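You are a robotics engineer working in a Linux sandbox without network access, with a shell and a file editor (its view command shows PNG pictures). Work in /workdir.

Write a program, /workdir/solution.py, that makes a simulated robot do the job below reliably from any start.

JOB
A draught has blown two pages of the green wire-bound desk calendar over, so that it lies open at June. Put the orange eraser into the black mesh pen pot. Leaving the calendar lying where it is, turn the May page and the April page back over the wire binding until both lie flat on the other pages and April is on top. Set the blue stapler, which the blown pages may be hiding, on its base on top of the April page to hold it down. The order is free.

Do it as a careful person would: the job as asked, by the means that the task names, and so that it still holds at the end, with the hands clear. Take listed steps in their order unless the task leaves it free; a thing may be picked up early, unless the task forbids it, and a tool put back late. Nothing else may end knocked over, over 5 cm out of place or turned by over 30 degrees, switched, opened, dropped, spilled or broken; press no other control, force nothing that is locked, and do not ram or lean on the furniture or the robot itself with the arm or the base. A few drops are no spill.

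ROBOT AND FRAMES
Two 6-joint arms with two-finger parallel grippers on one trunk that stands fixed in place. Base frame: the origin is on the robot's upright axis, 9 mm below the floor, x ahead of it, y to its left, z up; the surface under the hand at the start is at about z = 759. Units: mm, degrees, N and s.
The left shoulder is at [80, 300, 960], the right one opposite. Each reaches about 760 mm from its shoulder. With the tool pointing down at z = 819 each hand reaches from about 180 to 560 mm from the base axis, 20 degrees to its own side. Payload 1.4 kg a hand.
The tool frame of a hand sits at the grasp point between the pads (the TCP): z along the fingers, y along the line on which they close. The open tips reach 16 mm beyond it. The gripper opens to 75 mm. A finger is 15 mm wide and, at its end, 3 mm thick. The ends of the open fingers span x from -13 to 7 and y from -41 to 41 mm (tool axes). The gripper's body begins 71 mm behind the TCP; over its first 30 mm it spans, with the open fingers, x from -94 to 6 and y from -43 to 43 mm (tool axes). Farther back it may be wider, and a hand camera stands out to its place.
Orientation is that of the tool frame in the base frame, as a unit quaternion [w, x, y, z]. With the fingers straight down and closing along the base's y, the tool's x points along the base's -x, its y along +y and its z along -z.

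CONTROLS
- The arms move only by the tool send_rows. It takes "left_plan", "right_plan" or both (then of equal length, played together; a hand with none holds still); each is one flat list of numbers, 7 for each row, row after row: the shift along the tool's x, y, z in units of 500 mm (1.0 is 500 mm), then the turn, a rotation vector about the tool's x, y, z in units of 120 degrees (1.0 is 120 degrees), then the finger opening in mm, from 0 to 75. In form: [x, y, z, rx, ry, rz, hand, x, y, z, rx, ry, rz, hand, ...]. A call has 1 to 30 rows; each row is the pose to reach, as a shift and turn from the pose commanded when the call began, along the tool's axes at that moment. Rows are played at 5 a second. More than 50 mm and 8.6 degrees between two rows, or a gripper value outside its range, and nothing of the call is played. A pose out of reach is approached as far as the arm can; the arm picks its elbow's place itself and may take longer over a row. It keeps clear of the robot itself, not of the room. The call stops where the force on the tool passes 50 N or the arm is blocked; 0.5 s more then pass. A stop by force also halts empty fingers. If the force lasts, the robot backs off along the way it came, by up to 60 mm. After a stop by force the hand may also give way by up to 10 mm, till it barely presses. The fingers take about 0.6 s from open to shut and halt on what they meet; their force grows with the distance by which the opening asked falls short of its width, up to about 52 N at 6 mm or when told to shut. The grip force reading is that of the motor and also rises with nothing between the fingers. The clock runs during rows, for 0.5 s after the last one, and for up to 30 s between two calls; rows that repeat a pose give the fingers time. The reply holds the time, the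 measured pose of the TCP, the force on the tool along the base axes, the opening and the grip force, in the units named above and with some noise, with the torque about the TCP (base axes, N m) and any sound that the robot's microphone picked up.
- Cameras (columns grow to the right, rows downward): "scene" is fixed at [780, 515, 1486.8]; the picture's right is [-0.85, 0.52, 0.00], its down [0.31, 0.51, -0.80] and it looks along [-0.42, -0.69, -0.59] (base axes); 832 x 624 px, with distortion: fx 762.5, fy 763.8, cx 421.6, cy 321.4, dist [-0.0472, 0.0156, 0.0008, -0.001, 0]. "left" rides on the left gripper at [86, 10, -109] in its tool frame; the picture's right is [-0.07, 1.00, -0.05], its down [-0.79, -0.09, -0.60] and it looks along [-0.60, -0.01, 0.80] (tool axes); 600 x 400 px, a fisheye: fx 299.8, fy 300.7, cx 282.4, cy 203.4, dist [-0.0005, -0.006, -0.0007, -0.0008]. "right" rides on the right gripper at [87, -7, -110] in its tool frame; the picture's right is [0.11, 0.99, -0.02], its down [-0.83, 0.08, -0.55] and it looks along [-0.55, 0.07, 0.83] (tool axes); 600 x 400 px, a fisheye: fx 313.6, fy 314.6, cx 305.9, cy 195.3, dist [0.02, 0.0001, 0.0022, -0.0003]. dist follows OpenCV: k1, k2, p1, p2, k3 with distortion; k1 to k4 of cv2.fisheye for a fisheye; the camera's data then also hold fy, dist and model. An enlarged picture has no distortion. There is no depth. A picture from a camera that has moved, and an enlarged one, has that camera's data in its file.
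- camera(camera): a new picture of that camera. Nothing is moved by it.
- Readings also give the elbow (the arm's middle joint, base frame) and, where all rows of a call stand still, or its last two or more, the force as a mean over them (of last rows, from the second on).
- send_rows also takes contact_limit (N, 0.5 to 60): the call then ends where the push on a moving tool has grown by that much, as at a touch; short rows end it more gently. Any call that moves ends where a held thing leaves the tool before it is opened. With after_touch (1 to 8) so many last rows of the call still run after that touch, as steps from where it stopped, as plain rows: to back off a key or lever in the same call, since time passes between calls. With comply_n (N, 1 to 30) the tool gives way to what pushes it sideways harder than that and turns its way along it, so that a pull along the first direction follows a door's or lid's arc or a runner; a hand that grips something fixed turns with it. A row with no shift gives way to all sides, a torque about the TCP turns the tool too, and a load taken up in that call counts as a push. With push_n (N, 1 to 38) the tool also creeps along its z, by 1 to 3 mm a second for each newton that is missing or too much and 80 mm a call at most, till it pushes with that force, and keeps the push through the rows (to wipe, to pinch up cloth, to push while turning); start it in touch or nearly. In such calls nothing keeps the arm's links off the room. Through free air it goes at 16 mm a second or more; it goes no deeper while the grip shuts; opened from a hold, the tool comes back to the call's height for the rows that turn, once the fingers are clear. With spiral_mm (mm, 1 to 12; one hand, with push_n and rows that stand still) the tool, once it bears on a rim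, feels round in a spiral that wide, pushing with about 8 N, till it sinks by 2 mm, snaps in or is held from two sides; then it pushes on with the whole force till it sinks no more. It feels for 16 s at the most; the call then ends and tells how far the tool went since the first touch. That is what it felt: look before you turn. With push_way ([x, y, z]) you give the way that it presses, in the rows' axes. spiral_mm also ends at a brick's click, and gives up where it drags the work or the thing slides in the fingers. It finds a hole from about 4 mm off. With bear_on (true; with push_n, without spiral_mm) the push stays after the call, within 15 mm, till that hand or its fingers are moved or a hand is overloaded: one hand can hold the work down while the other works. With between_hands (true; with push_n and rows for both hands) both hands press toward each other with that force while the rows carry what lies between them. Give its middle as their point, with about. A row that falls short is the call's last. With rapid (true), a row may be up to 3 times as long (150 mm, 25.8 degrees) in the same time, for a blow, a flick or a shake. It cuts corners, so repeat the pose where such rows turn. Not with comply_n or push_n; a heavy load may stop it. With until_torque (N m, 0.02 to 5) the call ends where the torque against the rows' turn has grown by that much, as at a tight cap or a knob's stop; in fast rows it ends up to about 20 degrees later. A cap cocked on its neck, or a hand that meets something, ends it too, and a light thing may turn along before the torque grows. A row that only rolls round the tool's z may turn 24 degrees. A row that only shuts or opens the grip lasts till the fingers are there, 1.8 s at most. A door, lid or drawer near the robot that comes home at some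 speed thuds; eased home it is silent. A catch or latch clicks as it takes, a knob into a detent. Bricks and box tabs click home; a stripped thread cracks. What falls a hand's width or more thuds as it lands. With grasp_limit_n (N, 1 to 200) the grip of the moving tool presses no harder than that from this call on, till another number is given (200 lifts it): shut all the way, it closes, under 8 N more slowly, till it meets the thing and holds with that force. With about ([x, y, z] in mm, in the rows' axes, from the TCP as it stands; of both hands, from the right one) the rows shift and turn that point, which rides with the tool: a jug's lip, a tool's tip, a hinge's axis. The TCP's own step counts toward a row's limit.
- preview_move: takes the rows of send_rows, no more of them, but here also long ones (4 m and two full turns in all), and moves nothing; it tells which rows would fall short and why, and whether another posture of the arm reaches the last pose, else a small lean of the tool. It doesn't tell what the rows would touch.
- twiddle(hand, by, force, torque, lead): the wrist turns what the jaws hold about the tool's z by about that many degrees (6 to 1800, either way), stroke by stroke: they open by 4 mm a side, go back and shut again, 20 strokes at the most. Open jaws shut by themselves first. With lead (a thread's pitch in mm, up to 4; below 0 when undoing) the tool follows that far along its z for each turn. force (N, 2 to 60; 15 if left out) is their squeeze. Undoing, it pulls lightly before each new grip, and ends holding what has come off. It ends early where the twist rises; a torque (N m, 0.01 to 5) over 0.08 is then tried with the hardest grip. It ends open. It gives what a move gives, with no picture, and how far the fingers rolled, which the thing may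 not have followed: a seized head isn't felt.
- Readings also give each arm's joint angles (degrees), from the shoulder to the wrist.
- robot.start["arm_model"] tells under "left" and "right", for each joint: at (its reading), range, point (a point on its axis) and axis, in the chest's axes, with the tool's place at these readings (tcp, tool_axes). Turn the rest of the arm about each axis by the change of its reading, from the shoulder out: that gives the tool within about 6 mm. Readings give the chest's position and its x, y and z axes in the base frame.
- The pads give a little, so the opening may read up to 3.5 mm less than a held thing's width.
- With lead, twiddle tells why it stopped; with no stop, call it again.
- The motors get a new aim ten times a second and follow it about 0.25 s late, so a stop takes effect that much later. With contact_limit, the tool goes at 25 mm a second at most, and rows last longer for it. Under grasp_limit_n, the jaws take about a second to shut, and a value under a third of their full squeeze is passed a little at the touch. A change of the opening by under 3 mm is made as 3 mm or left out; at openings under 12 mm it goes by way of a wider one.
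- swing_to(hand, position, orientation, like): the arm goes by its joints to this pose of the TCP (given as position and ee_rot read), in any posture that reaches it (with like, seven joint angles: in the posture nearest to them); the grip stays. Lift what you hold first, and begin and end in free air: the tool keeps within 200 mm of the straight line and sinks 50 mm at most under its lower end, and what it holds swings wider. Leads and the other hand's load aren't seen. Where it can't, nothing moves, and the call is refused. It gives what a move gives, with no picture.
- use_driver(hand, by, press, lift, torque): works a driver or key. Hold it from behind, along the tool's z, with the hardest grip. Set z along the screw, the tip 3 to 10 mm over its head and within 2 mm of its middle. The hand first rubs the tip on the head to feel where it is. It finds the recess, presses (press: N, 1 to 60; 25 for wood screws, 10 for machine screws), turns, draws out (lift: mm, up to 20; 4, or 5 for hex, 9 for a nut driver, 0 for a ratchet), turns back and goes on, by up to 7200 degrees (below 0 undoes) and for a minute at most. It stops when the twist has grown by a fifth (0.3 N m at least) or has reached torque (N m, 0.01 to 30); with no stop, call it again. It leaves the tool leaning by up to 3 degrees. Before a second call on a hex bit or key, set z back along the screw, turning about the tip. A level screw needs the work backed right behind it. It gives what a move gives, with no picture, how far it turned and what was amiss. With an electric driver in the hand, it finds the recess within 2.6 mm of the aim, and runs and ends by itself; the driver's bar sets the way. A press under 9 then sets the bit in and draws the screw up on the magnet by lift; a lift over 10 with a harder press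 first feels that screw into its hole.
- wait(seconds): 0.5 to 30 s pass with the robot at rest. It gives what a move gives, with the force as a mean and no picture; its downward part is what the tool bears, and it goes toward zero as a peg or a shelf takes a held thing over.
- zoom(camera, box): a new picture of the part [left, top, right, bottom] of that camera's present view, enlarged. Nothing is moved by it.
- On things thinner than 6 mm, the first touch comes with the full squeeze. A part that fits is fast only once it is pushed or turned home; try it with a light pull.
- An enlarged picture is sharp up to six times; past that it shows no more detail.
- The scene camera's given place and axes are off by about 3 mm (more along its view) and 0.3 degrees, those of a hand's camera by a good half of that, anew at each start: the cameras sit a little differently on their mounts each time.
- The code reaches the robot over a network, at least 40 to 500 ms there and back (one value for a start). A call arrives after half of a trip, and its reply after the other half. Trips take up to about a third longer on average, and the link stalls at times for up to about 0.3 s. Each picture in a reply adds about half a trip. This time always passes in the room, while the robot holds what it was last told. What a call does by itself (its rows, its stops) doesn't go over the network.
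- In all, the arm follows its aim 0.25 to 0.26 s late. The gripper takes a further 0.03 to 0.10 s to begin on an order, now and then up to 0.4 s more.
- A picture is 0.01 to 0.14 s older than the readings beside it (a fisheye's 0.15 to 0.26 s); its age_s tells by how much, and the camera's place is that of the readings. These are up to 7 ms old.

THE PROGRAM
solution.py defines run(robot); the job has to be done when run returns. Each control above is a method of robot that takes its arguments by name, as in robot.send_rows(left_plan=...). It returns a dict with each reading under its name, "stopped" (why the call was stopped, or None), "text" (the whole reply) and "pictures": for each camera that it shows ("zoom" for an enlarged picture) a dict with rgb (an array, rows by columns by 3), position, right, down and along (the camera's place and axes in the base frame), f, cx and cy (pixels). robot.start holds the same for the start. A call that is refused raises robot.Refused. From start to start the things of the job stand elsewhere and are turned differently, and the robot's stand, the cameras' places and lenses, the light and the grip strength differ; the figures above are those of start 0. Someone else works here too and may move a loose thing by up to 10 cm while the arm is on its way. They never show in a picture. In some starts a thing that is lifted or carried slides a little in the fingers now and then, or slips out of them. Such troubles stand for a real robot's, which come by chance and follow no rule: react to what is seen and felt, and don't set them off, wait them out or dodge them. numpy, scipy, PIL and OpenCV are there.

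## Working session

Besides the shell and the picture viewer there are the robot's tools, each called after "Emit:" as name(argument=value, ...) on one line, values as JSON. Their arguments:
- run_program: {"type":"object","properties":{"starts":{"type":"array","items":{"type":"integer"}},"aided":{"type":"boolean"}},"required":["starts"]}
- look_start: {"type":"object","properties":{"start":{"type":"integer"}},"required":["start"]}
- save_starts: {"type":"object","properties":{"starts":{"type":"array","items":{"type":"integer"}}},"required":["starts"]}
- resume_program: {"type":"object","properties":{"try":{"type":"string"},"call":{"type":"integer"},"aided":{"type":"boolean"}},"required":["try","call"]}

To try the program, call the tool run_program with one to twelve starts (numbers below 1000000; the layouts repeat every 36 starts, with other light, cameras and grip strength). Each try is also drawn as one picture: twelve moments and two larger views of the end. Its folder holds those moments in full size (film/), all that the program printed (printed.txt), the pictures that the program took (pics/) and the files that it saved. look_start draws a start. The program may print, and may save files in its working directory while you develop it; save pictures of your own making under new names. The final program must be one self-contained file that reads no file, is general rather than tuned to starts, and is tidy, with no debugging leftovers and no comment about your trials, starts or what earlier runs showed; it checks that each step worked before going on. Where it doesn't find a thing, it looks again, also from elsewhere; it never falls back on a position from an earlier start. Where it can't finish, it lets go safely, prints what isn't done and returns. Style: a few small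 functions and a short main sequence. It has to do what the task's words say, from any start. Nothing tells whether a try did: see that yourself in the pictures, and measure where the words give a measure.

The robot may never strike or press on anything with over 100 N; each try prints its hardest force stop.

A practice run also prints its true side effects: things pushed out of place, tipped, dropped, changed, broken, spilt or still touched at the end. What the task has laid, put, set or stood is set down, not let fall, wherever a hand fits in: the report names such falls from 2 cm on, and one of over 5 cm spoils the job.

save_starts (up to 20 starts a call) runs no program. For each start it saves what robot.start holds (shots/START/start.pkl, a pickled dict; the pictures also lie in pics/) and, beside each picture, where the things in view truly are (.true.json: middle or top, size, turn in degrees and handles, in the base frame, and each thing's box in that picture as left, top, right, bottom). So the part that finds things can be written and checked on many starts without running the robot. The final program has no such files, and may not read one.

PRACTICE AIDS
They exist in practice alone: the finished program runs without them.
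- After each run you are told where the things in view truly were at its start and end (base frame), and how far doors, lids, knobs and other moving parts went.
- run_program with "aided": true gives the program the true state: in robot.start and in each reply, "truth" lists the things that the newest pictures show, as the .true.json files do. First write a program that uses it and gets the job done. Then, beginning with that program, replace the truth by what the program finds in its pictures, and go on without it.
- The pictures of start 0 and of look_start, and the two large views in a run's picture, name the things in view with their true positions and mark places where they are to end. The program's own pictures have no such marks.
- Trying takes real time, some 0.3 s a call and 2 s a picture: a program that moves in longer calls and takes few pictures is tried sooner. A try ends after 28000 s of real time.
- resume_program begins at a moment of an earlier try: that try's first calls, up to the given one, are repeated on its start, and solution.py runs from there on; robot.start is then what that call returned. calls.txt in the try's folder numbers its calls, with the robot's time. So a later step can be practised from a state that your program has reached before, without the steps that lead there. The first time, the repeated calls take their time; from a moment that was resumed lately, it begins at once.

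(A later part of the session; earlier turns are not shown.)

```bash
cd /workdir/dev && cat p3_things.py p4_arm.py
```

```text
def raised_page_angle(views):
    """The angle at which the three free edges of a blown page best meet edges in the pictures."""
    corners = np.array([[25, -1, 0], [PAGE_LENGTH - 1, -1, 0], [PAGE_LENGTH - 1, 1, 0], [25, 1, 0]])
    angles = np.arange(100, 185, 0.25)
    corners = np.array([apply(page_frame(angle), corners * [1, HALF_WIDTH, 1]) for angle in angles])
    points = np.linspace(corners[:, :-1], corners[:, 1:], 60, axis=2)
    tangents = np.diff(corners, axis=1)[:, :, None]
    scores = np.zeros(len(angles))
    for view in views:
        sides = [view.beside(points, tangents, distance) for distance in (-2.5, 2.5)]
        steps = view.sample(view.tones, sides[0]) - view.sample(view.tones, sides[1])
        steps = np.tanh(steps / 0.15) * (view.sees(sides[0]) & view.sees(sides[1]))[..., None]
        scores += length(steps.reshape(len(angles), 9, 20, 3).mean(2)).mean(1)
    return angles[blurred(scores, 2).argmax()]


# ---------------------------------------------------------------- finding the loose things

# A thing's frame stands on the middle of its footprint, x along its length.
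Thing = namedtuple("Thing", "frame size score")
Shape = namedtuple("Shape", "size coloured")  # the whole size, and the corners of the coloured part

POT_SIZE = np.array([81, 81, 99])
ERASER_SHAPES = [Shape((62, 22, 12), box([-29.5, 7.5], [-11, 11], [0, 12])),
                 Shape((62, 12, 22), box([-29.5, 7.5], [-6, 6], [0, 22]))]
STAPLER_SHAPE = Shape((150, 38, 56), np.vstack([
    box([-69], [-14, 14], [25, 36]), box([-58], [-17.5, 17.5], [24, 38]), box([-50], [-10, 10], [45]),
    box([20], [-9, 9], [55.5]), box([52], [-17, 17], [39, 50]), box([68], [-10, 10], [42, 53])]))


def pot_scores(view, places):
    """How well pots at these (x, y, scale) show a thin dark rim above a dark foot."""
    angles = np.linspace(0, 2 * np.pi, 40, endpoint=False)
    ring = np.c_[np.cos(angles), np.sin(angles), 0 * angles]
    feet = (places * [1, 1, 0] + DESK * Z)[:, None]
    scales = places[:, 2, None, None]
    light = np.where(view.clear > 0, view.tones[..., 0], np.float32(np.nan))
    rim = feet + scales * (ring * (POT_SIZE[0] / 2 - 1) + (POT_SIZE[2] - 2.5) * Z)
    flanks = [view.sample(light, view.beside(rim, np.cross(Z, ring), d)) for d in (-5, 5)]
    ridge = np.minimum(*flanks) - view.sample(light, rim)
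    far_side = np.sum((feet - view.place[:3, 3]) * ring, -1, keepdims=True) > -POT_SIZE[0] / 2
    inner, outer = [view.sample(light, feet + ring * (scales * POT_SIZE[0] / 2 + d) + 8 * far_side * Z)
                    for d in (-4, 4)]
    return (2 * np.tanh(np.nan_to_num(ridge) / 0.4).clip(0).mean(1)
            + np.tanh(np.nan_to_num(outer - inner) / 0.5).clip(0).mean(1)) / 3


def find_pot(view):
    def best(places):
        scores = pot_scores(view, places)
        return places[scores.argmax()], scores.max()

    feet = grid(range(-200, 250, 3), range(-400, 400, 3), DESK)
    dark = view.sample(view.tones, feet)[..., 0] < -0.3
    feet = feet[np.where(view.sees(feet), dark, view.sees(feet + POT_SIZE[2] * Z))][:30000]
    if not len(feet):
        return None
    place, score = max((best(feet * [1, 1, 0] + scale * Z) for scale in (0.92, 0.96, 1, 1.04, 1.08)),
                       key=lambda entry: entry[1])
    for step in (1, 0.5):
        span = np.arange(-4, 5) * step
        place, score = best(place + box(span, span, span / 100))
    return Thing(pose([*place[:2], DESK]), POT_SIZE * place[2], score) if score > 0.35 else None


def orange(view):
    red, green, blue = view.colours
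    return (red - blue > 0.3 * np.maximum(red, 0.9)) & (abs((red - green) / (red - blue + 1e-6) - 0.62) < 0.22)


def deep_blue(view, depth):
    return (view.tones[..., 2] > depth) & (view.colours[2] - view.colours[0] > 0.08)


def blobs(view, mask):
    """Convex outlines of the compact patches of a mask."""
    mask = cv2.morphologyEx(np.uint8(mask * view.clear), cv2.MORPH_CLOSE, np.ones((3, 3)))
    mask = cv2.morphologyEx(mask, cv2.MORPH_OPEN, np.ones((3, 3)))
    contours = cv2.findContours(mask, cv2.RETR_EXTERNAL, cv2.CHAIN_APPROX_SIMPLE)[0]
    rim = np.float32([[0.5, 0], [0, 0.5], [-0.5, 0], [0, -0.5]])
    return [cv2.convexHull((np.float32(contour) + rim).reshape(-1, 2)) for contour in contours
            if cv2.contourArea(contour) > max(40, 0.7 * cv2.contourArea(cv2.convexHull(contour)))]


def coverage(outline, pixels):
    """How far each pixel lies inside a convex outline, as a share from 0 to 1."""
    corners = outline[:, 0]
    normals = (np.roll(corners, -1, 0) - corners)[:, ::-1] * [-1, 1]
    normals /= length(normals)[:, None] + 1e-9
    return np.clip((pixels @ normals.T - (normals * corners).sum(1)).min(1) / 2 + 0.5, 0, 1)


def coloured_outline(view, frame, corners):
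    """Outline of a coloured part; a sleeve is open at its ends, so its far lower edge is left out."""
    eye = within(frame, view.place[:3, 3])
    return view.outline(apply(frame, corners[(corners[:, 2] > 0) | (eye[1] / corners[:, 1] > 1)]))


def fit_shape(view, blob, shape):
    """Lay a shape on the desk so that its coloured part covers a blob; None if the sizes disagree."""
    moments = cv2.moments(blob)
    centre = np.array([moments["m10"], moments["m01"]]) / moments["m00"]
    middle = (shape.coloured.min(0) + shape.coloured.max(0)) / 2
    spot = view.point_at(centre, floor_under(view.point_at(centre, middle[2])) + middle[2])

    def frame(x, y, yaw):
        return pose(spot + [x, y, -middle[2]], turn(yaw * Z)) @ pose(-middle * [1, 1, 0])

    def outline(place):
        return coloured_outline(view, frame(*place[:3]), shape.coloured * (1 + place[3] / 100))

    def mismatch(place):
        drawn = coverage(outline(place), pixels)
        return abs(drawn - seen).sum() / np.maximum(drawn, seen).sum() + (place[3] / 50) ** 2

    if length(spot) > 360 or not 0.3 < moments["m00"] / (cv2.contourArea(outline((0, 0, 45, 0))) + 1) < 2.5:
        return None
    span = np.linspace(-0.9, 0.9, 60) * np.ptp(blob, axis=0).max()
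    pixels = np.float32(grid(span, span, 0) @ turn(25 * Z))[..., :2] + np.float32(centre)
    pixels = pixels[cv2.remap(view.clear, pixels, None, cv2.INTER_NEAREST) > 0]
    seen = coverage(blob, pixels)
    first = min(([0, 0, yaw, 0] for yaw in range(0, 360, 15)), key=mismatch)
    fits = [minimize(mismatch, start, method="Nelder-Mead",
                     options={"initial_simplex": start + 5 * np.eye(5, 4), "xatol": 0.2, "fatol": 0.002})
            for start in (first, np.add(first, [0, 0, 180, 0]))]
    fit = min(fits, key=lambda entry: entry.fun)
    return Thing(frame(*fit.x[:3]), np.multiply(shape.size, 1 + fit.x[3] / 100), 1 - fit.fun)


def best_fit(view, masks, shapes):
    fits = [fit_shape(view, blob, shape) for mask in masks for blob in blobs(view, mask) for shape in shapes]
    return max((fit for fit in fits if fit and fit.score > 0.7), key=lambda fit: fit.score, default=None)


def find_eraser(view):
    """The eraser, with x toward its bare white end."""
    def tint(frame):
        return length(view.sample(view.tones, apply(frame, tip)) - [0.1, 0, 0]).mean()

    eraser = best_fit(view, [orange(view)], ERASER_SHAPES)
    if eraser is None:
        return None
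    tip = box(range(11, 27, 2), [-4, 0, 4], [eraser.size[2]])
    return eraser._replace(frame=min(eraser.frame, eraser.frame @ pose(-22 * X, turn(180 * Z)), key=tint))


def find_stapler(view):
    return best_fit(view, [deep_blue(view, depth) for depth in (0.35, 0.45, 0.55, 0.65)], [STAPLER_SHAPE])


# ---------------------------------------------------------------- the arms

TIP = 16  # from the tool's centre to the fingertips
WIDE_OPEN = 75
SHOULDER_UP = -np.eye(6)[1]


def hand_pose(tip, yaw, lean, roll=0):
    """Tool pose with the fingertips at tip, leaning from straight down toward the heading yaw."""
    rotation = Rotation.from_euler("ZYZ", [yaw, 180 - lean, roll], degrees=True)
    return pose(tip, rotation.as_matrix()) @ pose(-TIP * Z)


def hand_balls(opening):
    """Balls (x, y, z, radius) in the tool frame that fill the fingers, the gripper's body and the camera."""
    half = np.array([[-4, opening / 2 + 4, -5, 8], [-8, opening / 2 + 7, -35, 13],
                     [-38, opening / 2 + 5, -40, 13], [-18, 22, -85, 25], [-70, 22, -85, 25]])
    return np.vstack([half, half * [1, -1, 1, 1], [-44, 0, -120, 42], [93, 0, -118, 20]])


class Arm:
    """An arm's kinematics, corrected by what its camera has seen, and its plain moves."""

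    def __init__(self, robot, side, base):
        start, model = robot.start, robot.start["arm_model"][side]
        self.robot, self.side, self.base = robot, side, base
        self.sign = 1 if side == "left" else -1
        self.live = np.ptp(model["range"], axis=1) > 0
        self.rest, self.limits, points, axes = (np.array(model[key])[self.live]
                                                for key in ("at", "range", "point", "axis"))
        self.points, self.axes = points + start["chest position"], axes / length(axes)[:, None]
        rotation = Rotation.from_quat(np.roll(start[side + "_ee_rot"], -1))
        self.rest_tool = pose(start[side + "_position"], rotation.as_matrix())
        self.errors = np.zeros(9)  # of the six joint readings and of the base's place
        self.sightings = []
        self.read(start)
        self.aim, self.jaws, self.trim = self.angles, WIDE_OPEN, np.zeros(3)

    def read(self, reply):
        self.angles = np.array(reply[self.side + "_joint angles"])[self.live]
        self.opening = reply[self.side + "_opening"]

    def chain(self, angles, base=np.eye(4)):
        """Tool poses, joint points and joint axes for rows of joint angles."""
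        motion, points, axes = base, [], []
        for point, axis, angle in zip(self.points, self.axes, (np.atleast_2d(angles) - self.rest).T):
            rotation = turn(np.outer(angle, axis))
            motion = motion @ pose(point - rotation @ point, rotation)
            points.append(motion[:, :3] @ [*point, 1])
            axes.append(motion[:, :3, :3] @ axis)
        return motion @ self.rest_tool, np.stack(points, 1), np.stack(axes, 1)

    def true_chain(self, angles, errors=None):
        errors = self.errors if errors is None else errors
        return self.chain(angles + errors[:6], shifted(self.base, errors[6:]))

    @property
    def tool(self):
        return self.true_chain(self.angles)[0][0]

    def postures(self, goals):
        """Joint readings for each tool pose, and by how far each of them misses it."""
        goals = np.reshape(goals, (-1, 4, 4))
        angles = np.tile(self.limits.mean(1), (len(goals), 1))
        for _ in range(25):
            tools, points, axes = self.true_chain(angles)
            shift, rotation = gap(tools, goals)
            miss = np.hstack([shift, 200 * np.radians(rotation)])
            slopes = np.dstack([np.cross(axes, tools[:, None, :3, 3] - points), 200 * axes])
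            step = np.linalg.solve(slopes @ slopes.swapaxes(1, 2) + 25 * np.eye(6), slopes @ miss[..., None])
            step = np.degrees(step[..., 0])
            angles = angles + step / np.maximum(1, abs(step).max(1, keepdims=True) / 20)
        return angles, length(miss)

    def learn(self, true_tool):
        """Fit the errors to all sightings of the calendar, trusting those near this posture most."""
        def misfit(errors):
            centres = self.true_chain(angles, errors)[0] @ inv(tools) @ pose(85 * X)
            shift, rotation = gap(pose(85 * X), centres)
            return np.r_[(np.hstack([shift, 2 * rotation]) / doubt).ravel(), errors[:6] / 2.5, errors[6:] / 10]

        self.sightings.append((self.angles, true_tool))
        angles, tools = map(np.array, zip(*self.sightings))
        doubt = (1 + length(angles - self.angles) / 40 + 0.3 * np.arange(len(tools))[::-1])[:, None]
        self.errors = least_squares(misfit, self.errors, loss="soft_l1", f_scale=2).x

    def view(self):
        """A picture from the hand's camera with the gripper blanked out."""
        self.read(self.robot.wait(seconds=0.5))
        picture = self.robot.camera(camera=self.side)["pictures"][self.side]
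        view = View(picture, self.tool @ inv(self.chain(self.angles)[0][0]))
        half = self.opening / 2
        finger = np.vstack([box([-8, 8], [half - 2, half + 5], [TIP + 1]), box([-94, 7], [half, half + 30], [-71])])
        for part in (finger, finger * [1, -1, 1], box([-94, 7], [-45, 0, 45], [-71, -130])):
            view.hide(apply(self.tool, part))
        return view

    def rows(self, path):
        shift, rotation = gap(np.eye(4), inv(self.chain(self.aim)[0]) @ self.chain(path)[0])
        rows = np.c_[shift / 500, rotation / 120, np.full(len(path), self.jaws)]
        return {self.side + "_plan": rows.ravel().tolist()}

    def allows(self, poses):
        """Whether the robot's own check finds these poses in reach and clear of its body."""
        path = self.postures(poses)[0]
        path = np.vstack([np.linspace(self.aim, path[0], 4) + 10 * SHOULDER_UP, path])
        return "fall short" not in self.robot.preview_move(**self.rows(path))["text"]

    def play(self, path, **options):
        for first in range(0, len(path), 25):
            part = path[first:first + 25]
            reply = self.robot.send_rows(**self.rows(part), **options)
            self.read(reply)
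            if reply["stopped"] or "out of reach" in reply["text"]:
                self.aim = self.angles
                raise Stuck(f"the {self.side} arm stopped: {reply['stopped'] or 'out of reach'}")
            self.aim = part[-1]

    def through(self, postures):
        """Rows of joint angles that lead from the present aim through these postures."""
        path = [self.aim]
        for posture in postures:
            shift, rotation = gap(*self.chain([path[-1], posture])[0])
            count = max(length(shift) / 25, length(rotation) / 5, length(posture - path[-1]) / 4.5)
            path += list(np.linspace(path[-1], posture, int(np.ceil(count)) + 1)[1:])
        return path[1:] + path[-1:]

    def line(self, *goals, step=15):
        poses = [self.true_chain(self.aim)[0][0]]
        for goal in goals:
            start = poses[-1]
            shift, rotation = gap(start, shifted(goal, self.trim))
            shares = np.linspace(0, 1, int(max(length(shift), 4 * length(rotation)) / step) + 2)[1:]
            poses += [pose(start[:3, 3] + share * shift, turn(share * rotation) @ start[:3, :3]) for share in shares]
        path, miss = self.postures(poses[1:])
        if miss.max() > 10:
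            raise Stuck(f"the {self.side} arm cannot reach")
        self.play(path.clip(*(self.limits + [1, -1]).T))

    def settle(self, goal, tolerance=2):
        """Trim the aim against sag and friction, but never so far as to push things about."""
        for _ in range(4):
            error = goal[:3, 3] - self.tool[:3, 3]
            if length(error) < tolerance:
                break
            self.trim = (self.trim + 0.8 * error).clip([-12, -12, -9], [12, 12, 20])
            self.line(goal)

    def grip(self, opening, force=200):
        self.jaws = min(opening, WIDE_OPEN)
        self.play([self.aim], grasp_limit_n=force)
```

```bash
cd /workdir/dev && cat p5_desk.py; cat tail.py
```

```text
# ---------------------------------------------------------------- moving and looking about the desk

FINDERS = {"eraser": find_eraser, "pot": find_pot, "stapler": find_stapler}
# Other things may stand anywhere except before the calendar, over it, and high above the desk.
FREE_SPACE = [([-900, -330, -99], [100, 170, 900]), ([-900, -170, -99], [240, 170, 900]),
              ([-900, -900, 220], [900, 900, 900])]
BASE_PLATE = [-200, -400, 0], [182, 400, 878]  # in the robot's own frame
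UNFIT = 1000  # the cost of a pose that is out of reach or meets something


def tightness(room, ample):
    return 10 * (1 - room / ample).clip(0) ** 2 + UNFIT * (room < 0)


def middle_of(thing):
    return apply(thing.frame, thing.size[2] / 2 * Z)


def round_about(spot):
    return [spot + 110 * step for step in (0 * X, -Y, X, -X, Y)]


class Desk:
    """What is known of the desk, and the moves and looks that depend on it."""

    def __init__(self, robot):
        self.robot, self.month, self.page_angle = robot, "June", 135
        self.things, self.last_view = {}, None
        self.load, self.picked_at = np.zeros((0, 3)), None  # corners of the held thing in the tool frame
        self.base = inv(pose([480, 0, 759]))  # straight ahead, until the calendar has been seen
        scene = View(robot.start["pictures"]["scene"], self.base)
        calendar, score = fit_calendar(scene, self.month, spot_calendar(scene, self.month), 3)
        if score > 0.25:
            self.base = inv(calendar) @ self.base
        self.arms = [Arm(robot, side, self.base) for side in ("left", "right")]

    def distances(self, points, target):
        """How far points are from the things found so far, the robot, and the blown pages with what they hide."""
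        result = {name: outside(within(thing.frame, points), -thing.size / 2, thing.size * [0.5, 0.5, 1])
                  for name, thing in self.things.items()}
        if "pot" in self.things:
            local, size = within(self.things["pot"].frame, points), self.things["pot"].size
            result["pot"] = outside(np.dstack([length(local[..., :2]), local[..., 2]]), -np.inf, size[1:] * [0.5, 1])
        result["robot"] = outside(within(self.base, points), *BASE_PLATE)
        hidden = 90 if self.page_angle > 90 and target != "pages" else 1
        result["pages"] = outside(within(page_frame(self.page_angle), points),
                                  [0, -HALF_WIDTH, -1], [PAGE_LENGTH, HALF_WIDTH, hidden])
        return result

    def strain(self, arm, angles, target=None):
        """Cost of postures for coming near joint limits, the desk, things, or the unexplored surroundings.

        Fingers that are at work on a target may come near it and near the desk.
        """
        tools, joints, _ = arm.true_chain(angles)
        balls = np.vstack([hand_balls(arm.jaws), np.pad(self.load, ((0, 0), (0, 1)))])
        hand = tools[:, None, :3, 3] + balls[:, :3] @ tools[:, :3, :3].swapaxes(1, 2)
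        points = np.hstack([hand, joints[:, 4:], np.linspace(joints[:, 2], joints[:, 3], 4, axis=1)])
        radii = np.r_[balls[:, 3], [42] * 6]
        excused = UNFIT * np.r_[balls[:, 2] > -60, [0] * 6] * (target is not None)
        calendar = outside(points, [0, -HALF_WIDTH, DESK], [STAND_LENGTH, HALF_WIDTH, PAGE_TOP])
        height = np.minimum(points[..., 2] - DESK, calendar) - radii + excused
        room = np.min([distance - radii + excused * (name == target)
                       for name, distance in self.distances(points, target).items()], 0)
        astray = np.min([outside(points, *corners) for corners in FREE_SPACE], 0) + radii
        slack = np.minimum(angles - arm.limits[:, 0] - [0, 0, 18, 0, 0, 0], arm.limits[:, 1] - angles) - 4
        return (tightness(slack.min(1), 20) + tightness(height.min(1) - 2, 15)
                + tightness(room.min(1) - 3, 20) + astray.max(1).clip(0) / 4)

    def rank(self, arm, plans, target=None):
        """The fit ones of plans (cost, poses), cheapest first. Each begins in free air, then works on the target."""
        costs, poses = map(np.array, zip(*plans))
        for index in reversed(range(poses.shape[1])):
            angles, miss = arm.postures(poses[:, index])
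            costs = (costs + self.strain(arm, angles, target if index else None)
                     + length(angles - arm.aim) / 200 + UNFIT * (miss > 1))
            costs, poses = costs[costs < UNFIT], poses[costs < UNFIT]
            if not len(costs):
                break
        return sorted(zip(costs, poses), key=lambda plan: plan[0])

    def cost(self, arm, plans, target):
        return min((cost for cost, _ in self.rank(arm, plans, target)), default=UNFIT)

    def choose(self, plans, target=None):
        for _, poses in self.rank(self.arm, plans, target)[:60]:
            if self.arm.allows(poses):
                return poses
        raise Stuck(f"the {self.arm.side} arm has no room or no reach")

    def swing(self, goal):
        """Go through free air, raising the shoulder on the way as far as things require."""
        def cost(path):
            return self.strain(arm, np.array(path)).sum() + 0.3 * len(path)

        arm = self.arm
        end = arm.postures(goal)[0][0]
        arm.trim = np.zeros(3)
        arm.play(min((arm.through([arm.aim + first * SHOULDER_UP, end + last * SHOULDER_UP, end])
                      for first, last in product((0, 8, 16, 28), repeat=2)), key=cost))

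    def park(self):
        self.swing(self.base @ hand_pose([270, 290 * self.arm.sign, 1000], 0, 15))

    def use(self, arm):
        """Change to an arm; if it is new to the work, it takes its bearings from the calendar."""
        if arm is not self.arm:
            self.park()
            self.arm = arm
        for spot in round_about(80 * X):
            if not arm.sightings:
                self.look_at(spot)
        if not arm.sightings:
            raise Stuck("the calendar is not to be seen")

    def scene(self):
        return View(self.robot.camera(camera="scene")["pictures"]["scene"], self.base)

    def look(self):
        """The hand camera's view; where it shows the calendar well, the arm's errors are fitted anew."""
        arm, view = self.arm, self.arm.view()
        shown = view.sees(grid(range(0, 171, 10), range(-114, 115, 12), PAGE_TOP))
        if shown.mean() > 0.7 and shown.mean(0)[[0, -1]].min() > 0.4:
            calendar, score = find_calendar(view, self.month)
            if score > 0.5 and length(calendar[:2, 2]) < (0.1 if arm.sightings else 0.2):
                mount = inv(arm.tool) @ view.place
                arm.learn(inv(calendar) @ arm.tool)
                view.place = arm.tool @ mount
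        self.last_view = view
        return view

    def look_at(self, spot):
        self.swing(*self.choose((lean / 5 + abs(back - 150) / 10, [hand_pose(spot, yaw, lean) @ pose(-back * Z)])
                                for yaw, lean, back in product(range(-75, 76, 15), range(0, 61, 5), (120, 150, 190))))
        return self.look()

    def spots_for(self, name, spot):
        """Where to look for a thing: where it was last, where the scene camera sees it, and all around."""
        if self.things.pop(name, None):
            yield spot
        glimpse = FINDERS[name](self.scene())
        if glimpse:
            yield middle_of(glimpse)
        yield from round_about(spot)

    def seek(self, name, spot):
        for place in self.spots_for(name, spot):
            found = FINDERS[name](self.look_at(place))
            if found and length((middle_of(found) - place)[:2]) > 60:
                found = FINDERS[name](self.look_at(middle_of(found)))
            if found:
                self.things[name] = found
                return found
        raise Stuck(f"the {name} is not to be seen")

    def approach(self, name, plans_for):
        """Hover before a thing, following it if it has been moved, and return the plan that fits it."""
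        for _ in range(4):
            thing = self.things[name]
            self.swing(self.choose(plans_for(thing), name)[0])
            view = self.look()
            seen = FINDERS[name](view)
            shift = seen and seen.frame[:3, 3] - thing.frame[:3, 3]
            if seen and length(shift) < 25:
                sight = middle_of(seen) - view.place[:3, 3]
                level = sight * [1, 1, 0] / length(sight)  # a low view judges distance poorly
                self.things[name] = seen._replace(frame=shifted(seen.frame, -level * (level @ shift)))
                plan = self.choose(plans_for(self.things[name]), name)
                self.swing(plan[0])
                return plan
            self.seek(name, middle_of(seen or thing))
        raise Stuck(f"the {name} is not where it was seen")




# ---- development logging
import time as _t
np.set_printoptions(precision=1, suppress=True, linewidth=250)
def log(*a):
    with open('log.txt','a') as f: print(*a,file=f)
def _f(T): return f"{T[:3,3].round().astype(int)} y{heading(T[:3,0]):.0f}"
def _h(T):
    z=T[:3,2];return f"{apply(T,16*Z).round().astype(int)} yaw{heading(T[:3,1])-90:.0f} lean{np.degrees(np.arccos(-z[2])):.0f}"
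def _wrap(owner,name,after):
    f=owner[name] if isinstance(owner,dict) else getattr(owner,name)
    def g(*a,**k):
        try: r=f(*a,**k)
        except Stuck as e:
            if not getattr(e,'told',0): log('!! STUCK in',name,e);print('stuck:',e);e.told=1
            raise
        m=after(r,*a,**k)
        if m: log(name,m)
        return r
    owner.__setitem__(name,g) if isinstance(owner,dict) else setattr(owner,name,g)
G=globals();_N=[0]
for _n in ('eraser','pot','stapler'):
    _wrap(G,'find_'+_n,lambda r,v:('hand ' if v.fisheye else 'scene ')+(f"{_f(r.frame)} {r.size.round()} {r.score:.2f}" if r else 'None'));FINDERS[_n]=G['find_'+_n]
_wrap(G,'find_calendar',lambda r,v,m:f"{m} {apply(r[0],85*X)-85*X} {gap(np.eye(4),r[0])[1]} {r[1]:.2f}")
for _n in ('raised_page_angle','eraser_in_pot','shows_april','between_fingers','pot_stands_at','on_page'):_wrap(G,_n,lambda r,*a:str(r))
for _n in ('stow_eraser','turn_pages','set_stapler','let_go'):_wrap(G,_n,lambda r,*a:'====== done')
_wrap(Arm,'view',lambda r,a:f"#{_N[0]} {a.side} {_h(a.tool)} q{a.angles.round().astype(int)}")
_wrap(Arm,'settle',lambda r,a,g,t=0:f"{_h(g)} err {a.tool[:3,3]-g[:3,3]} trim {a.trim}")
_wrap(Arm,'grip',lambda r,a,*k:f"{k} -> {a.opening} at {_h(a.tool)}")
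_wrap(Desk,'rank',lambda r,d,a,p,t=None:t and f"{a.side} {t} n{len(r)} "+(f"{r[0][0]:.0f} {_h(r[0][1][1])} .. {_h(r[0][1][-1])}" if r else ''))
_wrap(Arm,'allows',lambda r,a,p:not r and f'NO {_h(p[0])}')
_run=run
class _R:
    def __init__(s,r): s.r=r;s.start=r.start;s.Refused=r.Refused
    def __getattr__(s,n):
        def f(**k):
            _N[0]+=1
            try: r=getattr(s.r,n)(**k)
            except s.Refused as e: log('REFUSED',e);print('refused',e);raise
            for l in r['text'].split('\n'):
                if n=='send_rows' and not l.startswith(('t:','left_','right_','chest')) and 'joints allow' not in l: log('   >',_N[0],l)
            if n=='send_rows' and 'truth' in s.start: _trace(s,r,k)
            return r
        return f
_P={}
def _trace(s,r,k):
    import traceback
    who='<'.join(f"{f.name}:{f.lineno}" for f in traceback.extract_stack()[::-1] if f.name in('swing','line','settle','grip','stow_eraser','turn_pages','set_stapler','let_go','release','park','look_at'))
    for t in s.r.camera(camera='scene')['truth']:
        if t['name'] in('pen pot','desk calendar','stapler'):
            c=np.array(t['centre']);o=_P.setdefault(t['name'],c)
            if length(c-o)>1.2: log('MOVED',t['name'],c-o,who);_P[t['name']]=c
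def run(robot):
    t=_t.process_time();_run(_R(robot));log('cpu',round(_t.process_time()-t),'calls',_N[0])
```

```bash
cd /workdir/dev && cat p6_steps.py
```

```text
# ---------------------------------------------------------------- plans: (cost, tool poses) to choose from

def corners_of(thing):
    return apply(thing.frame, box([-0.5, 0.5], [-0.5, 0.5], [0, 1]) * thing.size)


def eraser_plans(eraser):
    """Take it across its width. Fingers that come at a skew swivel it into line as they shut."""
    for flip, skew, lean, x in product((0, 180), range(-50, 51, 10), (0, 10, 20, 25, 30, 35, 40, 45, 48),
                                       (-20, -8, 0, 10)):
        if abs(x) < 24 - skew ** 2 / 125:
            grasp = eraser.frame @ pose(rotation=turn(flip * Z)) @ hand_pose([x, 0, 0.5 + lean / 9], skew, lean)
            away = 40 * Z - 45 * grasp[:3, 2]
            yield (skew ** 2 / 200 + abs(lean - 42) / 5 + abs(x - (-8 if lean > 25 else 10)) / 3,
                   [shifted(grasp, share * away) for share in (1, 0.6, 0.3, 0)])


def pot_plans(pot, load):
    """Dip fingertips and load into the pot, the deeper the slimmer they are, with room before the load's nose."""
    bundle = np.vstack([load, [[-8, 0, TIP], [-27, 0, -6], [7, 0, TIP], [7, 0, -12]]])
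    for yaw, lean in product(range(-60, 61, 15), range(0, 51, 5)):
        low, high = np.sort(apply(hand_pose(0, 0, lean), bundle), 0)[[0, -1]]
        spare = pot.size[0] - 6 - (high - low)[0]
        x = pot.size[0] / 2 - 3 - max(spare / 2, 13) - high[0]
        frame = pot.frame @ pose(pot.size[2] * Z, turn(yaw * Z))
        yield (40 - spare + abs(yaw) / 10 + (lean / 15) ** 2,
               [frame @ hand_pose([x, 0, z], 0, lean) for z in (65, 8 - low[2], -np.clip(spare - 6, 3, 20))])


def page_plans(arm, angle):
    """Slip the shut fingers lengthwise under a corner of the blown pages and lift them past the upright."""
    page = page_frame(angle)
    arc = [apply(page_frame(step), [radius, 92 * arm.sign, 0])
           for step, radius in np.linspace([angle - 8, 121], [70, 112], 7)]
    for yaw, lean, roll in product((0, 15, 30, 45), (24, 30, 36, 42, 50, 58), (65, 90)):
        hand = hand_pose(0, -arm.sign * yaw, lean, arm.sign * roll)
        outward, _, downward = hand[:3, 2] @ page[:3, :3]
        depth = (17 * downward + 14 * np.hypot(outward, downward)) / -outward
        tip = apply(page, [PAGE_LENGTH - 17, 98 * arm.sign, depth])
        under = shifted(hand, tip.clip([-np.inf, -np.inf, DESK + 3]))
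        before = under @ pose(-45 * Z)
        yield depth + abs(yaw - 30) / 8, [shifted(before, 50 * Z), before, under, *(shifted(hand, tip) for tip in arc)]


def stapler_plans(stapler):
    """Take it astride its middle and set it down well within the April page."""
    for flip, lean, yaw, x, y in product((0, 180), (0, 10, 20, 28, 35, 42, 48), range(60, 121, 10), (0, 72), (-20, 0, 20)):
        frame = stapler.frame @ pose(rotation=turn(flip * Z))
        hold = hand_pose([-15 * (lean > 40), 0, 0.66 * stapler.size[2]], 0, lean) @ pose(TIP * Z)
        rotation = turn((yaw if frame[1, 0] > 0 else yaw + 180) * Z)
        x = max(x, 50, 14 + abs(rotation[0]) @ stapler.size / 2)
        grasp, place = frame @ hold, pose([x, y, PAGE_TOP], rotation) @ hold
        yield ((abs(yaw - 90) + abs(x - 72) + abs(y) + abs(lean - 20)) / 10,
               [grasp @ pose(-115 * Z), grasp, shifted(place, [12, 0, 40]), place, place @ pose(-70 * Z)])


# ---------------------------------------------------------------- the steps

def ablest_arm(desk, *jobs):
    """The arm best placed for jobs (plans, target); the first job counts most."""
    return min(desk.arms, key=lambda arm: 10 * (arm is not desk.arm) + sum(
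        min(desk.cost(arm, *job), UNFIT / (1 + index)) for index, job in enumerate(jobs)))


def pick(desk, name, grasp, force):
    arm, thing = desk.arm, desk.things[name]
    desk.picked_at = grasp
    with suppress(Stuck):  # while a thing swivels between the fingers, the robot may take it for lost
        arm.grip(0, force)
    arm.grip(0, force)
    if abs(arm.opening + 2 - thing.size[1]) > 7:
        raise Stuck(f"the fingers missed the {name}")
    desk.load = within(arm.tool, corners_of(desk.things.pop(name)))


def release(desk, way_out, margin):
    """Open the fingers by a margin and draw them back."""
    desk.arm.grip(desk.arm.opening + margin)
    desk.load, desk.picked_at = np.zeros((0, 3)), None
    desk.arm.line(way_out)


def check_hold(desk, name):
    if desk.arm.opening < 6:
        raise Stuck(f"the {name} slipped from the fingers")


def measure_pages(desk):
    desk.page_angle = raised_page_angle([desk.last_view, desk.look_at(np.array([-60, 90 * desk.arm.sign, 40]))])


def eraser_in_pot(desk):
    pot = desk.things["pot"]
    inside = box(range(-30, 31, 2), range(-30, 31, 2), (12, 25, 40))
    inside = apply(pot.frame, inside[length(inside[:, :2]) < 31])
    return desk.last_view.sample(np.float32(orange(desk.last_view)), inside).mean() > 0.02


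def pot_stands_at(view, pot):
    places = box(range(-10, 11, 2), range(-10, 11, 2), [-0.04, -0.02, 0, 0.02, 0.04])
    return pot_scores(view, places + [*pot.frame[:2, 3], pot.size[0] / POT_SIZE[0]]).max() > 0.35


def stow_eraser(desk):
    desk.use(desk.arms[1])
    measure_pages(desk)
    pot = desk.seek("pot", -1.5 * HALF_WIDTH * Y)
    if eraser_in_pot(desk):
        return
    eraser = desk.seek("eraser", PAGE_LENGTH / 2 * X)
    desk.use(ablest_arm(desk, (list(eraser_plans(eraser)), "eraser"), (list(pot_plans(pot, desk.load)), "pot")))
    arm = desk.arm
    arm.grip(56)
    hover, _, near, grasp = desk.approach("eraser", eraser_plans)
    arm.line(near)
    arm.line(shifted(grasp, 3 * Z), step=8)
    arm.settle(shifted(grasp, 3 * Z))
    arm.trim[2] = min(arm.trim[2], -2)
    arm.line(shifted(grasp, -4 * Z), step=4)  # rest the fingertips lightly on the page
    eraser = desk.things["eraser"]
    pick(desk, "eraser", grasp, 25)
    swivel = (heading(grasp[:3, 1]) - heading(eraser.frame[:3, 1]) + 90) % 180 - 90
    pads = pose(apply(grasp, 12 * Z))
    desk.load = apply(inv(grasp) @ pads @ pose(rotation=turn(swivel * Z)) @ inv(pads), corners_of(eraser))
    arm.line(hover)
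    check_hold(desk, "eraser")
    above, brink, dip = desk.approach("pot", lambda pot: pot_plans(pot, desk.load))
    arm.line(brink)
    arm.settle(brink)
    check_hold(desk, "eraser")
    if not pot_stands_at(arm.view(), desk.things["pot"]):
        raise Stuck("the pot has been moved")
    arm.line(dip, step=8)
    release(desk, above, 11)
    desk.seek("pot", middle_of(desk.things["pot"]))
    if not eraser_in_pot(desk):
        raise Stuck("the eraser is not in the pot")


def shows_april(view):
    (calendar, april), (_, june) = find_calendar(view, "April"), find_calendar(view, "June")
    return april > max(0.5, june + 0.06) and length(calendar[:2, 2]) < 0.1


def turn_pages(desk):
    desk.use(min(desk.arms, key=lambda arm: 40 * (arm is not desk.arm)
                 + desk.cost(arm, page_plans(arm, desk.page_angle), "pages")))
    arm = desk.arm
    measure_pages(desk)
    arm.grip(0)
    hover, before, under, *arc = desk.choose(page_plans(arm, desk.page_angle), "pages")
    desk.swing(hover)
    arm.line(before)
    arm.settle(before, 3)
    arm.line(under, *arc, step=11)
    arm.line(arc[-1] @ pose(-30 * Z))
    arm.grip(WIDE_OPEN)
    desk.month = "April"
    if not any(shows_april(desk.look_at(spot)) for spot in (70 * X, 30 * X)):
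        desk.month = "June"
        raise Stuck("April does not lie flat on top")
    desk.page_angle = 0


def between_fingers(view, stapler):
    expected = coloured_outline(view, stapler.frame, STAPLER_SHAPE.coloured * stapler.size / STAPLER_SHAPE.size)
    return any(cv2.intersectConvexConvex(expected, blob)[0] > 0.5 * max(map(cv2.contourArea, (expected, blob)))
               for depth in (0.3, 0.55) for blob in blobs(view, deep_blue(view, depth)))


def on_page(thing):
    return outside(corners_of(thing)[:, :2], [4, -HALF_WIDTH], [PAGE_LENGTH, HALF_WIDTH]).max() < 3


def set_stapler(desk):
    stapler = desk.seek("stapler", np.array([-0.7 * PAGE_LENGTH, 0, 30]))
    if on_page(stapler):
        return
    desk.use(ablest_arm(desk, (list(stapler_plans(stapler)), "stapler")))
    arm = desk.arm
    arm.grip(WIDE_OPEN)
    _, grasp, above, place, way_out = desk.approach("stapler", stapler_plans)
    arm.line(grasp)
    arm.settle(grasp, 3)
    if not between_fingers(arm.view(), desk.things["stapler"]):
        raise Stuck("the stapler has been moved")
    pick(desk, "stapler", grasp, 200)
    lifted = shifted(grasp, (place[2, 3] + 24 - grasp[2, 3]) * Z)
    arm.line(lifted, step=10)
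    arm.settle(lifted, 4)
    arm.line(shifted(place, 22 * Z), shifted(place, 5 * Z), step=12)
    arm.settle(shifted(place, 5 * Z), 3)
    check_hold(desk, "stapler")
    arm.trim = -4 * Z
    arm.line(place, step=4)
    release(desk, way_out, 40)
    if not on_page(desk.seek("stapler", place[:3, 3])):
        raise Stuck("the stapler does not stand on the April page")


def let_go(desk):
    """Put back what is still held, and lift the hand clear."""
    arm = desk.arm
    if desk.picked_at is not None and arm.opening > 6:
        if length(arm.tool[:3, 3] - desk.picked_at[:3, 3]) > 15:
            arm.line(shifted(arm.tool, 50 * Z))
            desk.swing(shifted(desk.picked_at, 50 * Z))
            arm.line(desk.picked_at, step=8)
        release(desk, shifted(arm.tool, 10 * Z), 25)
    desk.load, desk.picked_at = np.zeros((0, 3)), None
    arm.play(arm.through([arm.aim - 10 * np.eye(6)[1]]))


def attempt(desk, step, tries=5):
    """Run a step until it succeeds; returns what went wrong if it never does."""
    for _ in range(tries):
        try:
            return step(desk)
        except (Stuck, desk.robot.Refused) as error:
            trouble = error
        with suppress(Stuck, desk.robot.Refused):
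            let_go(desk)
    return trouble


def run(robot):
    desk = Desk(robot)
    steps = [(stow_eraser, "eraser into the pen pot"), (turn_pages, "pages turned back to April"),
             (set_stapler, "stapler set on the April page")]
    while steps:
        trouble = attempt(desk, steps[0][0])
        if trouble:
            print(f"Not done: {'; '.join(goal for _, goal in steps)} ({trouble}).")
            break
        steps.pop(0)
    if attempt(desk, Desk.park):
        print("Not done: the hand is not drawn back.")
```

Emit:
run_program(starts=[240,241,242,243,244,245,246,247,248,249,250,251])

```text
start 240: the program ran to its end; ended at 155 s after 102 calls; force stops 0; side effects: none; picture: runs/022_start240/film.png
truly, at the start (base frame, mm): eraser middle [465.0, -15.0, 769.0], turned -5.0 degrees; pen pot middle [413.0, -161.0, 805.0], turned -95.0 degrees; april page middle [363.0, 64.0, 795.0], turned to 148.3 degrees (shut 0.0, open 335.0); may page middle [363.0, 64.0, 795.0], turned to 148.2 degrees (shut 0.0, open 335.0); stapler middle [329.0, 73.0, 769.0], turned -93.0 degrees; desk calendar middle [503.0, 52.0, 758.0], turned 85.0 degrees; glue stick middle [467.0, 314.0, 802.0], turned 114.0 degrees; hole punch lever middle [559.0, -414.0, 810.0], turned to -0.0 degrees (shut 0.0, open 16.0); hole punch middle [568.0, -408.0, 772.0], turned -55.0 degrees; stapler arm middle [329.0, 72.0, 793.0], turned to -0.0 degrees (shut 0.0, open 9.0); june page middle [489.0, 53.0, 763.0], turned to 0.2 degrees (shut 0.0, open 335.0); july page middle [489.0, 53.0, 762.0], turned to 0.2 degrees (shut 0.0, open 335.0); august page middle [489.0, 53.0, 762.0], turned to 0.1 degrees (shut 0.0, open 335.0); september page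 middle [489.0, 53.0, 762.0], turned to 0.1 degrees (shut 0.0, open 335.0); october page middle [489.0, 53.0, 761.0], turned to 0.1 degrees (shut 0.0, open 335.0); november page middle [489.0, 53.0, 761.0], turned to 0.0 degrees (shut 0.0, open 335.0)
truly, at the end (base frame, mm): eraser middle [413.0, -167.0, 769.0], turned 160.0 degrees; pen pot middle [417.0, -162.0, 805.0], turned -95.0 degrees; april page middle [490.0, 54.0, 763.0], turned to 0.2 degrees (shut 0.0, open 335.0); may page middle [490.0, 54.0, 763.0], turned to 0.1 degrees (shut 0.0, open 335.0); stapler middle [489.0, 53.0, 778.0], turned -96.0 degrees; desk calendar middle [504.0, 53.0, 758.0], turned 85.0 degrees; glue stick middle [467.0, 314.0, 802.0], turned 114.0 degrees; hole punch lever middle [559.0, -414.0, 810.0], turned to -0.0 degrees (shut 0.0, open 16.0); stapler arm middle [490.0, 52.0, 803.0], turned to -0.0 degrees (shut 0.0, open 9.0); pen middle [267.0, -591.0, 759.0], turned -15.0 degrees; hole punch middle [568.0, -408.0, 772.0], turned -55.0 degrees; june page middle [490.0, 54.0, 763.0], turned to 0.1 degrees (shut 0.0, open 335.0); july page middle [490.0, 54.0, 762.0], turned to 0.1 degrees (shut 0.0, open 335.0); august page middle [490.0, 54.0, 762.0], turned to 0.1 degrees (shut 0.0, open 335.0); september page middle [490.0, 54.0, 762.0], turned to 0.1 degrees (shut 0.0, open 335.0); october page middle [490.0, 54.0, 761.0], turned to 0.0 degrees (shut 0.0, open 335.0)
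truly, parts that move: april page turns from 0 (shut) to 335 (open) degrees: 148.3 at the start, 0.1 to 148.3 on the way, 0.2 at the end; may page turns from 0 (shut) to 335 (open) degrees: 148.2 at the start, 0.1 to 148.3 on the way, 0.1 at the end; hole punch lever turns from 0 (shut) to 16 (open) degrees: -0 at the start, -0 to -0 on the way, -0 at the end; stapler arm turns from 0 (shut) to 9 (open) degrees: -0 at the start, -0 to -0 on the way, -0 at the end; june page turns from 0 (shut) to 335 (open) degrees: 0.2 at the start, 0 to 0.3 on the way, 0.1 at the end; july page turns from 0 (shut) to 335 (open) degrees: 0.2 at the start, 0 to 0.2 on the way, 0.1 at the end; august page turns from 0 (shut) to 335 (open) degrees: 0.1 at the start, 0 to 0.2 on the way, 0.1 at the end; september page turns from 0 (shut) to 335 (open) degrees: 0.1 at the start, 0 to 0.1 on the way, 0.1 at the end

start 241: the program ran to its end; ended at 1035 s after 612 calls; force stops 0; side effects: stapler was let fall 3 cm into its place; picture: runs/022_start241/film.png
truly, at the start (base frame, mm): eraser middle [501.0, -54.0, 763.0], turned 3.0 degrees; pen pot middle [469.0, -206.0, 799.0], turned -87.0 degrees; april page middle [385.0, 10.0, 782.0], turned to 155.3 degrees (shut 0.0, open 335.0); may page middle [385.0, 10.0, 782.0], turned to 155.2 degrees (shut 0.0, open 335.0); stapler middle [338.0, -1.0, 762.0], turned -75.0 degrees; desk calendar middle [530.0, 18.0, 752.0], turned 93.0 degrees; hole punch lever middle [580.0, -414.0, 801.0], turned to -0.0 degrees (shut 0.0, open 16.0); hole punch middle [586.0, -422.0, 765.0], turned -143.0 degrees; sparkling water bottle middle [666.0, -325.0, 854.0], turned 101.0 degrees; lid middle [666.0, -325.0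, 957.0], turned 101.0 degrees; stapler arm middle [338.0, -3.0, 785.0], turned to -0.0 degrees (shut 0.0, open 9.0); june page middle [516.0, 17.0, 757.0], turned to 0.2 degrees (shut 0.0, open 335.0); july page middle [516.0, 17.0, 756.0], turned to 0.2 degrees (shut 0.0, open 335.0); august page middle [516.0, 17.0, 756.0], turned to 0.1 degrees (shut 0.0, open 335.0); september page middle [516.0, 17.0, 756.0], turned to 0.1 degrees (shut 0.0, open 335.0); october page middle [516.0, 17.0, 755.0], turned to 0.1 degrees (shut 0.0, open 335.0)
truly, at the end (base frame, mm): eraser middle [477.0, -201.0, 758.0], turned -159.0 degrees; pen pot middle [474.0, -201.0, 799.0], turned -89.0 degrees; april page middle [517.0, 13.0, 757.0], turned to 0.3 degrees (shut 0.0, open 335.0); may page middle [517.0, 13.0, 757.0], turned to 0.3 degrees (shut 0.0, open 335.0); stapler middle [407.0, 19.0, 765.0], turned -94.0 degrees; desk calendar middle [531.0, 14.0, 752.0], turned 94.0 degrees; hole punch lever middle [580.0, -414.0, 801.0], turned to -0.0 degrees (shut 0.0, open 16.0); stapler arm middle [383.0, 19.0, 764.0], turned to -0.0 degrees (shut 0.0, open 9.0); lid middle [666.0, -325.0, 957.0], turned 101.0 degrees; hole punch middle [586.0, -422.0, 765.0], turned -143.0 degrees; sparkling water bottle middle [666.0, -325.0, 854.0], turned 101.0 degrees; pen middle [382.0, -651.0, 753.0], turned -7.0 degrees
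truly, parts that move: april page turns from 0 (shut) to 335 (open) degrees: 155.3 at the start, 0.3 to 155.5 on the way, 0.3 at the end; may page turns from 0 (shut) to 335 (open) degrees: 155.2 at the start, 0.3 to 155.4 on the way, 0.3 at the end; hole punch lever turns from 0 (shut) to 16 (open) degrees: -0 at the start, -0 to -0 on the way, -0 at the end; stapler arm turns from 0 (shut) to 9 (open) degrees: -0 at the start, -0 to -0 on the way, -0 at the end; june page turns from 0 (shut) to 335 (open) degrees: 0.2 at the start, 0.1 to 0.3 on the way, 0.2 at the end; july page turns from 0 (shut) to 335 (open) degrees: 0.2 at the start, 0.1 to 0.2 on the way, 0.2 at the end; august page turns from 0 (shut) to 335 (open) degrees: 0.1 at the start, 0.1 to 0.2 on the way, 0.1 at the end; september page turns from 0 (shut) to 335 (open) degrees: 0.1 at the start, 0.1 to 0.1 on the way, 0.1 at the end
stuck: the right arm stopped: stopped in row 12 (right hand): the held thing left the tool; the commanded pose is now the measured one
stuck: the stapler is not where it was seen
stuck: the stapler is not where it was seen
stuck: the stapler is not where it was seen
stuck: the stapler is not where it was seen
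Not done: stapler set on the April page (the stapler is not where it was seen).

start 242: the program ran to its end; ended at 153 s after 107 calls; force stops 0; side effects: none; picture: runs/022_start242/film.png
truly, at the start (base frame, mm): eraser middle [535.0, -160.0, 761.0], turned -6.0 degrees; pen pot middle [479.0, -306.0, 797.0], turned -96.0 degrees; april page middle [434.0, -80.0, 786.0], turned to 148.8 degrees (shut 0.0, open 335.0); may page middle [434.0, -80.0, 786.0], turned to 148.7 degrees (shut 0.0, open 335.0); stapler middle [392.0, -65.0, 761.0], turned -99.0 degrees; desk calendar middle [574.0, -94.0, 749.0], turned 84.0 degrees; stapler arm middle [392.0, -66.0, 786.0], turned to -0.0 degrees (shut 0.0, open 9.0); june page middle [561.0, -93.0, 754.0], turned to 0.2 degrees (shut 0.0, open 335.0); july page middle [561.0, -93.0, 754.0], turned to 0.2 degrees (shut 0.0, open 335.0); august page middle [561.0, -93.0, 753.0], turned to 0.1 degrees (shut 0.0, open 335.0); september page middle [561.0, -93.0, 753.0], turned to 0.1 degrees (shut 0.0, open 335.0); october page middle [561.0, -93.0, 753.0], turned to 0.1 degrees (shut 0.0, open 335.0); november page middle [561.0, -93.0, 752.0], turned to 0.0 degrees (shut 0.0, open 335.0); december page middle [561.0, -93.0, 752.0], turned to -0.0 degrees (shut 0.0, open 335.0); hole punch lever middle [576.0, -524.0, 799.0], turned to -0.0 degrees (shut 0.0, open 16.0); january page middle [560.0, -93.0, 747.0], turned to 360.0 degrees (shut 0.0, open 335.0)
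truly, at the end (base frame, mm): eraser middle [485.0, -321.0, 782.0], turned 120.0 degrees; pen pot middle [478.0, -309.0, 797.0], turned -95.0 degrees; april page middle [567.0, -93.0, 754.0], turned to 0.1 degrees (shut 0.0, open 335.0); may page middle [567.0, -93.0, 754.0], turned to 0.1 degrees (shut 0.0, open 335.0); stapler middle [569.0, -87.0, 770.0], turned -96.0 degrees; desk calendar middle [581.0, -94.0, 749.0], turned 85.0 degrees; stapler arm middle [569.0, -88.0, 796.0], turned to -0.0 degrees (shut 0.0, open 9.0); hole punch lever middle [576.0, -524.0, 799.0], turned to -0.0 degrees (shut 0.0, open 16.0); june page middle [567.0, -93.0, 754.0], turned to 0.1 degrees (shut 0.0, open 335.0); july page middle [567.0, -93.0, 753.0], turned to 0.1 degrees (shut 0.0, open 335.0); august page middle [567.0, -93.0, 753.0], turned to 0.1 degrees (shut 0.0, open 335.0); september page middle [567.0, -93.0, 753.0], turned to 0.0 degrees (shut 0.0, open 335.0); october page middle [567.0, -93.0, 752.0], turned to 0.0 degrees (shut 0.0, open 335.0); november page middle [567.0, -93.0, 752.0], turned to 0.0 degrees (shut 0.0, open 335.0); december page middle [567.0, -93.0, 752.0], turned to -0.0 degrees (shut 0.0, open 335.0); january page middle [567.0, -93.0, 747.0], turned to 360.0 degrees (shut 0.0, open 335.0)
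truly, parts that move: april page turns from 0 (shut) to 335 (open) degrees: 148.8 at the start, 0 to 148.9 on the way, 0.1 at the end; may page turns from 0 (shut) to 335 (open) degrees: 148.7 at the start, -0 to 148.9 on the way, 0.1 at the end; stapler arm turns from 0 (shut) to 9 (open) degrees: -0 at the start, -0 to -0 on the way, -0 at the end; june page turns from 0 (shut) to 335 (open) degrees: 0.2 at the start, -0 to 0.3 on the way, 0.1 at the end; july page turns from 0 (shut) to 335 (open) degrees: 0.2 at the start, -0 to 0.2 on the way, 0.1 at the end; august page turns from 0 (shut) to 335 (open) degrees: 0.1 at the start, 0 to 0.2 on the way, 0.1 at the end; september page turns from 0 (shut) to 335 (open) degrees: 0.1 at the start, 0 to 0.1 on the way, 0 at the end; october page turns from 0 (shut) to 335 (open) degrees: 0.1 at the start, 0 to 0.1 on the way, 0 at the end

start 243: the program ran to its end; ended at 152 s after 100 calls; force stops 0; side effects: none; picture: runs/022_start243/film.png
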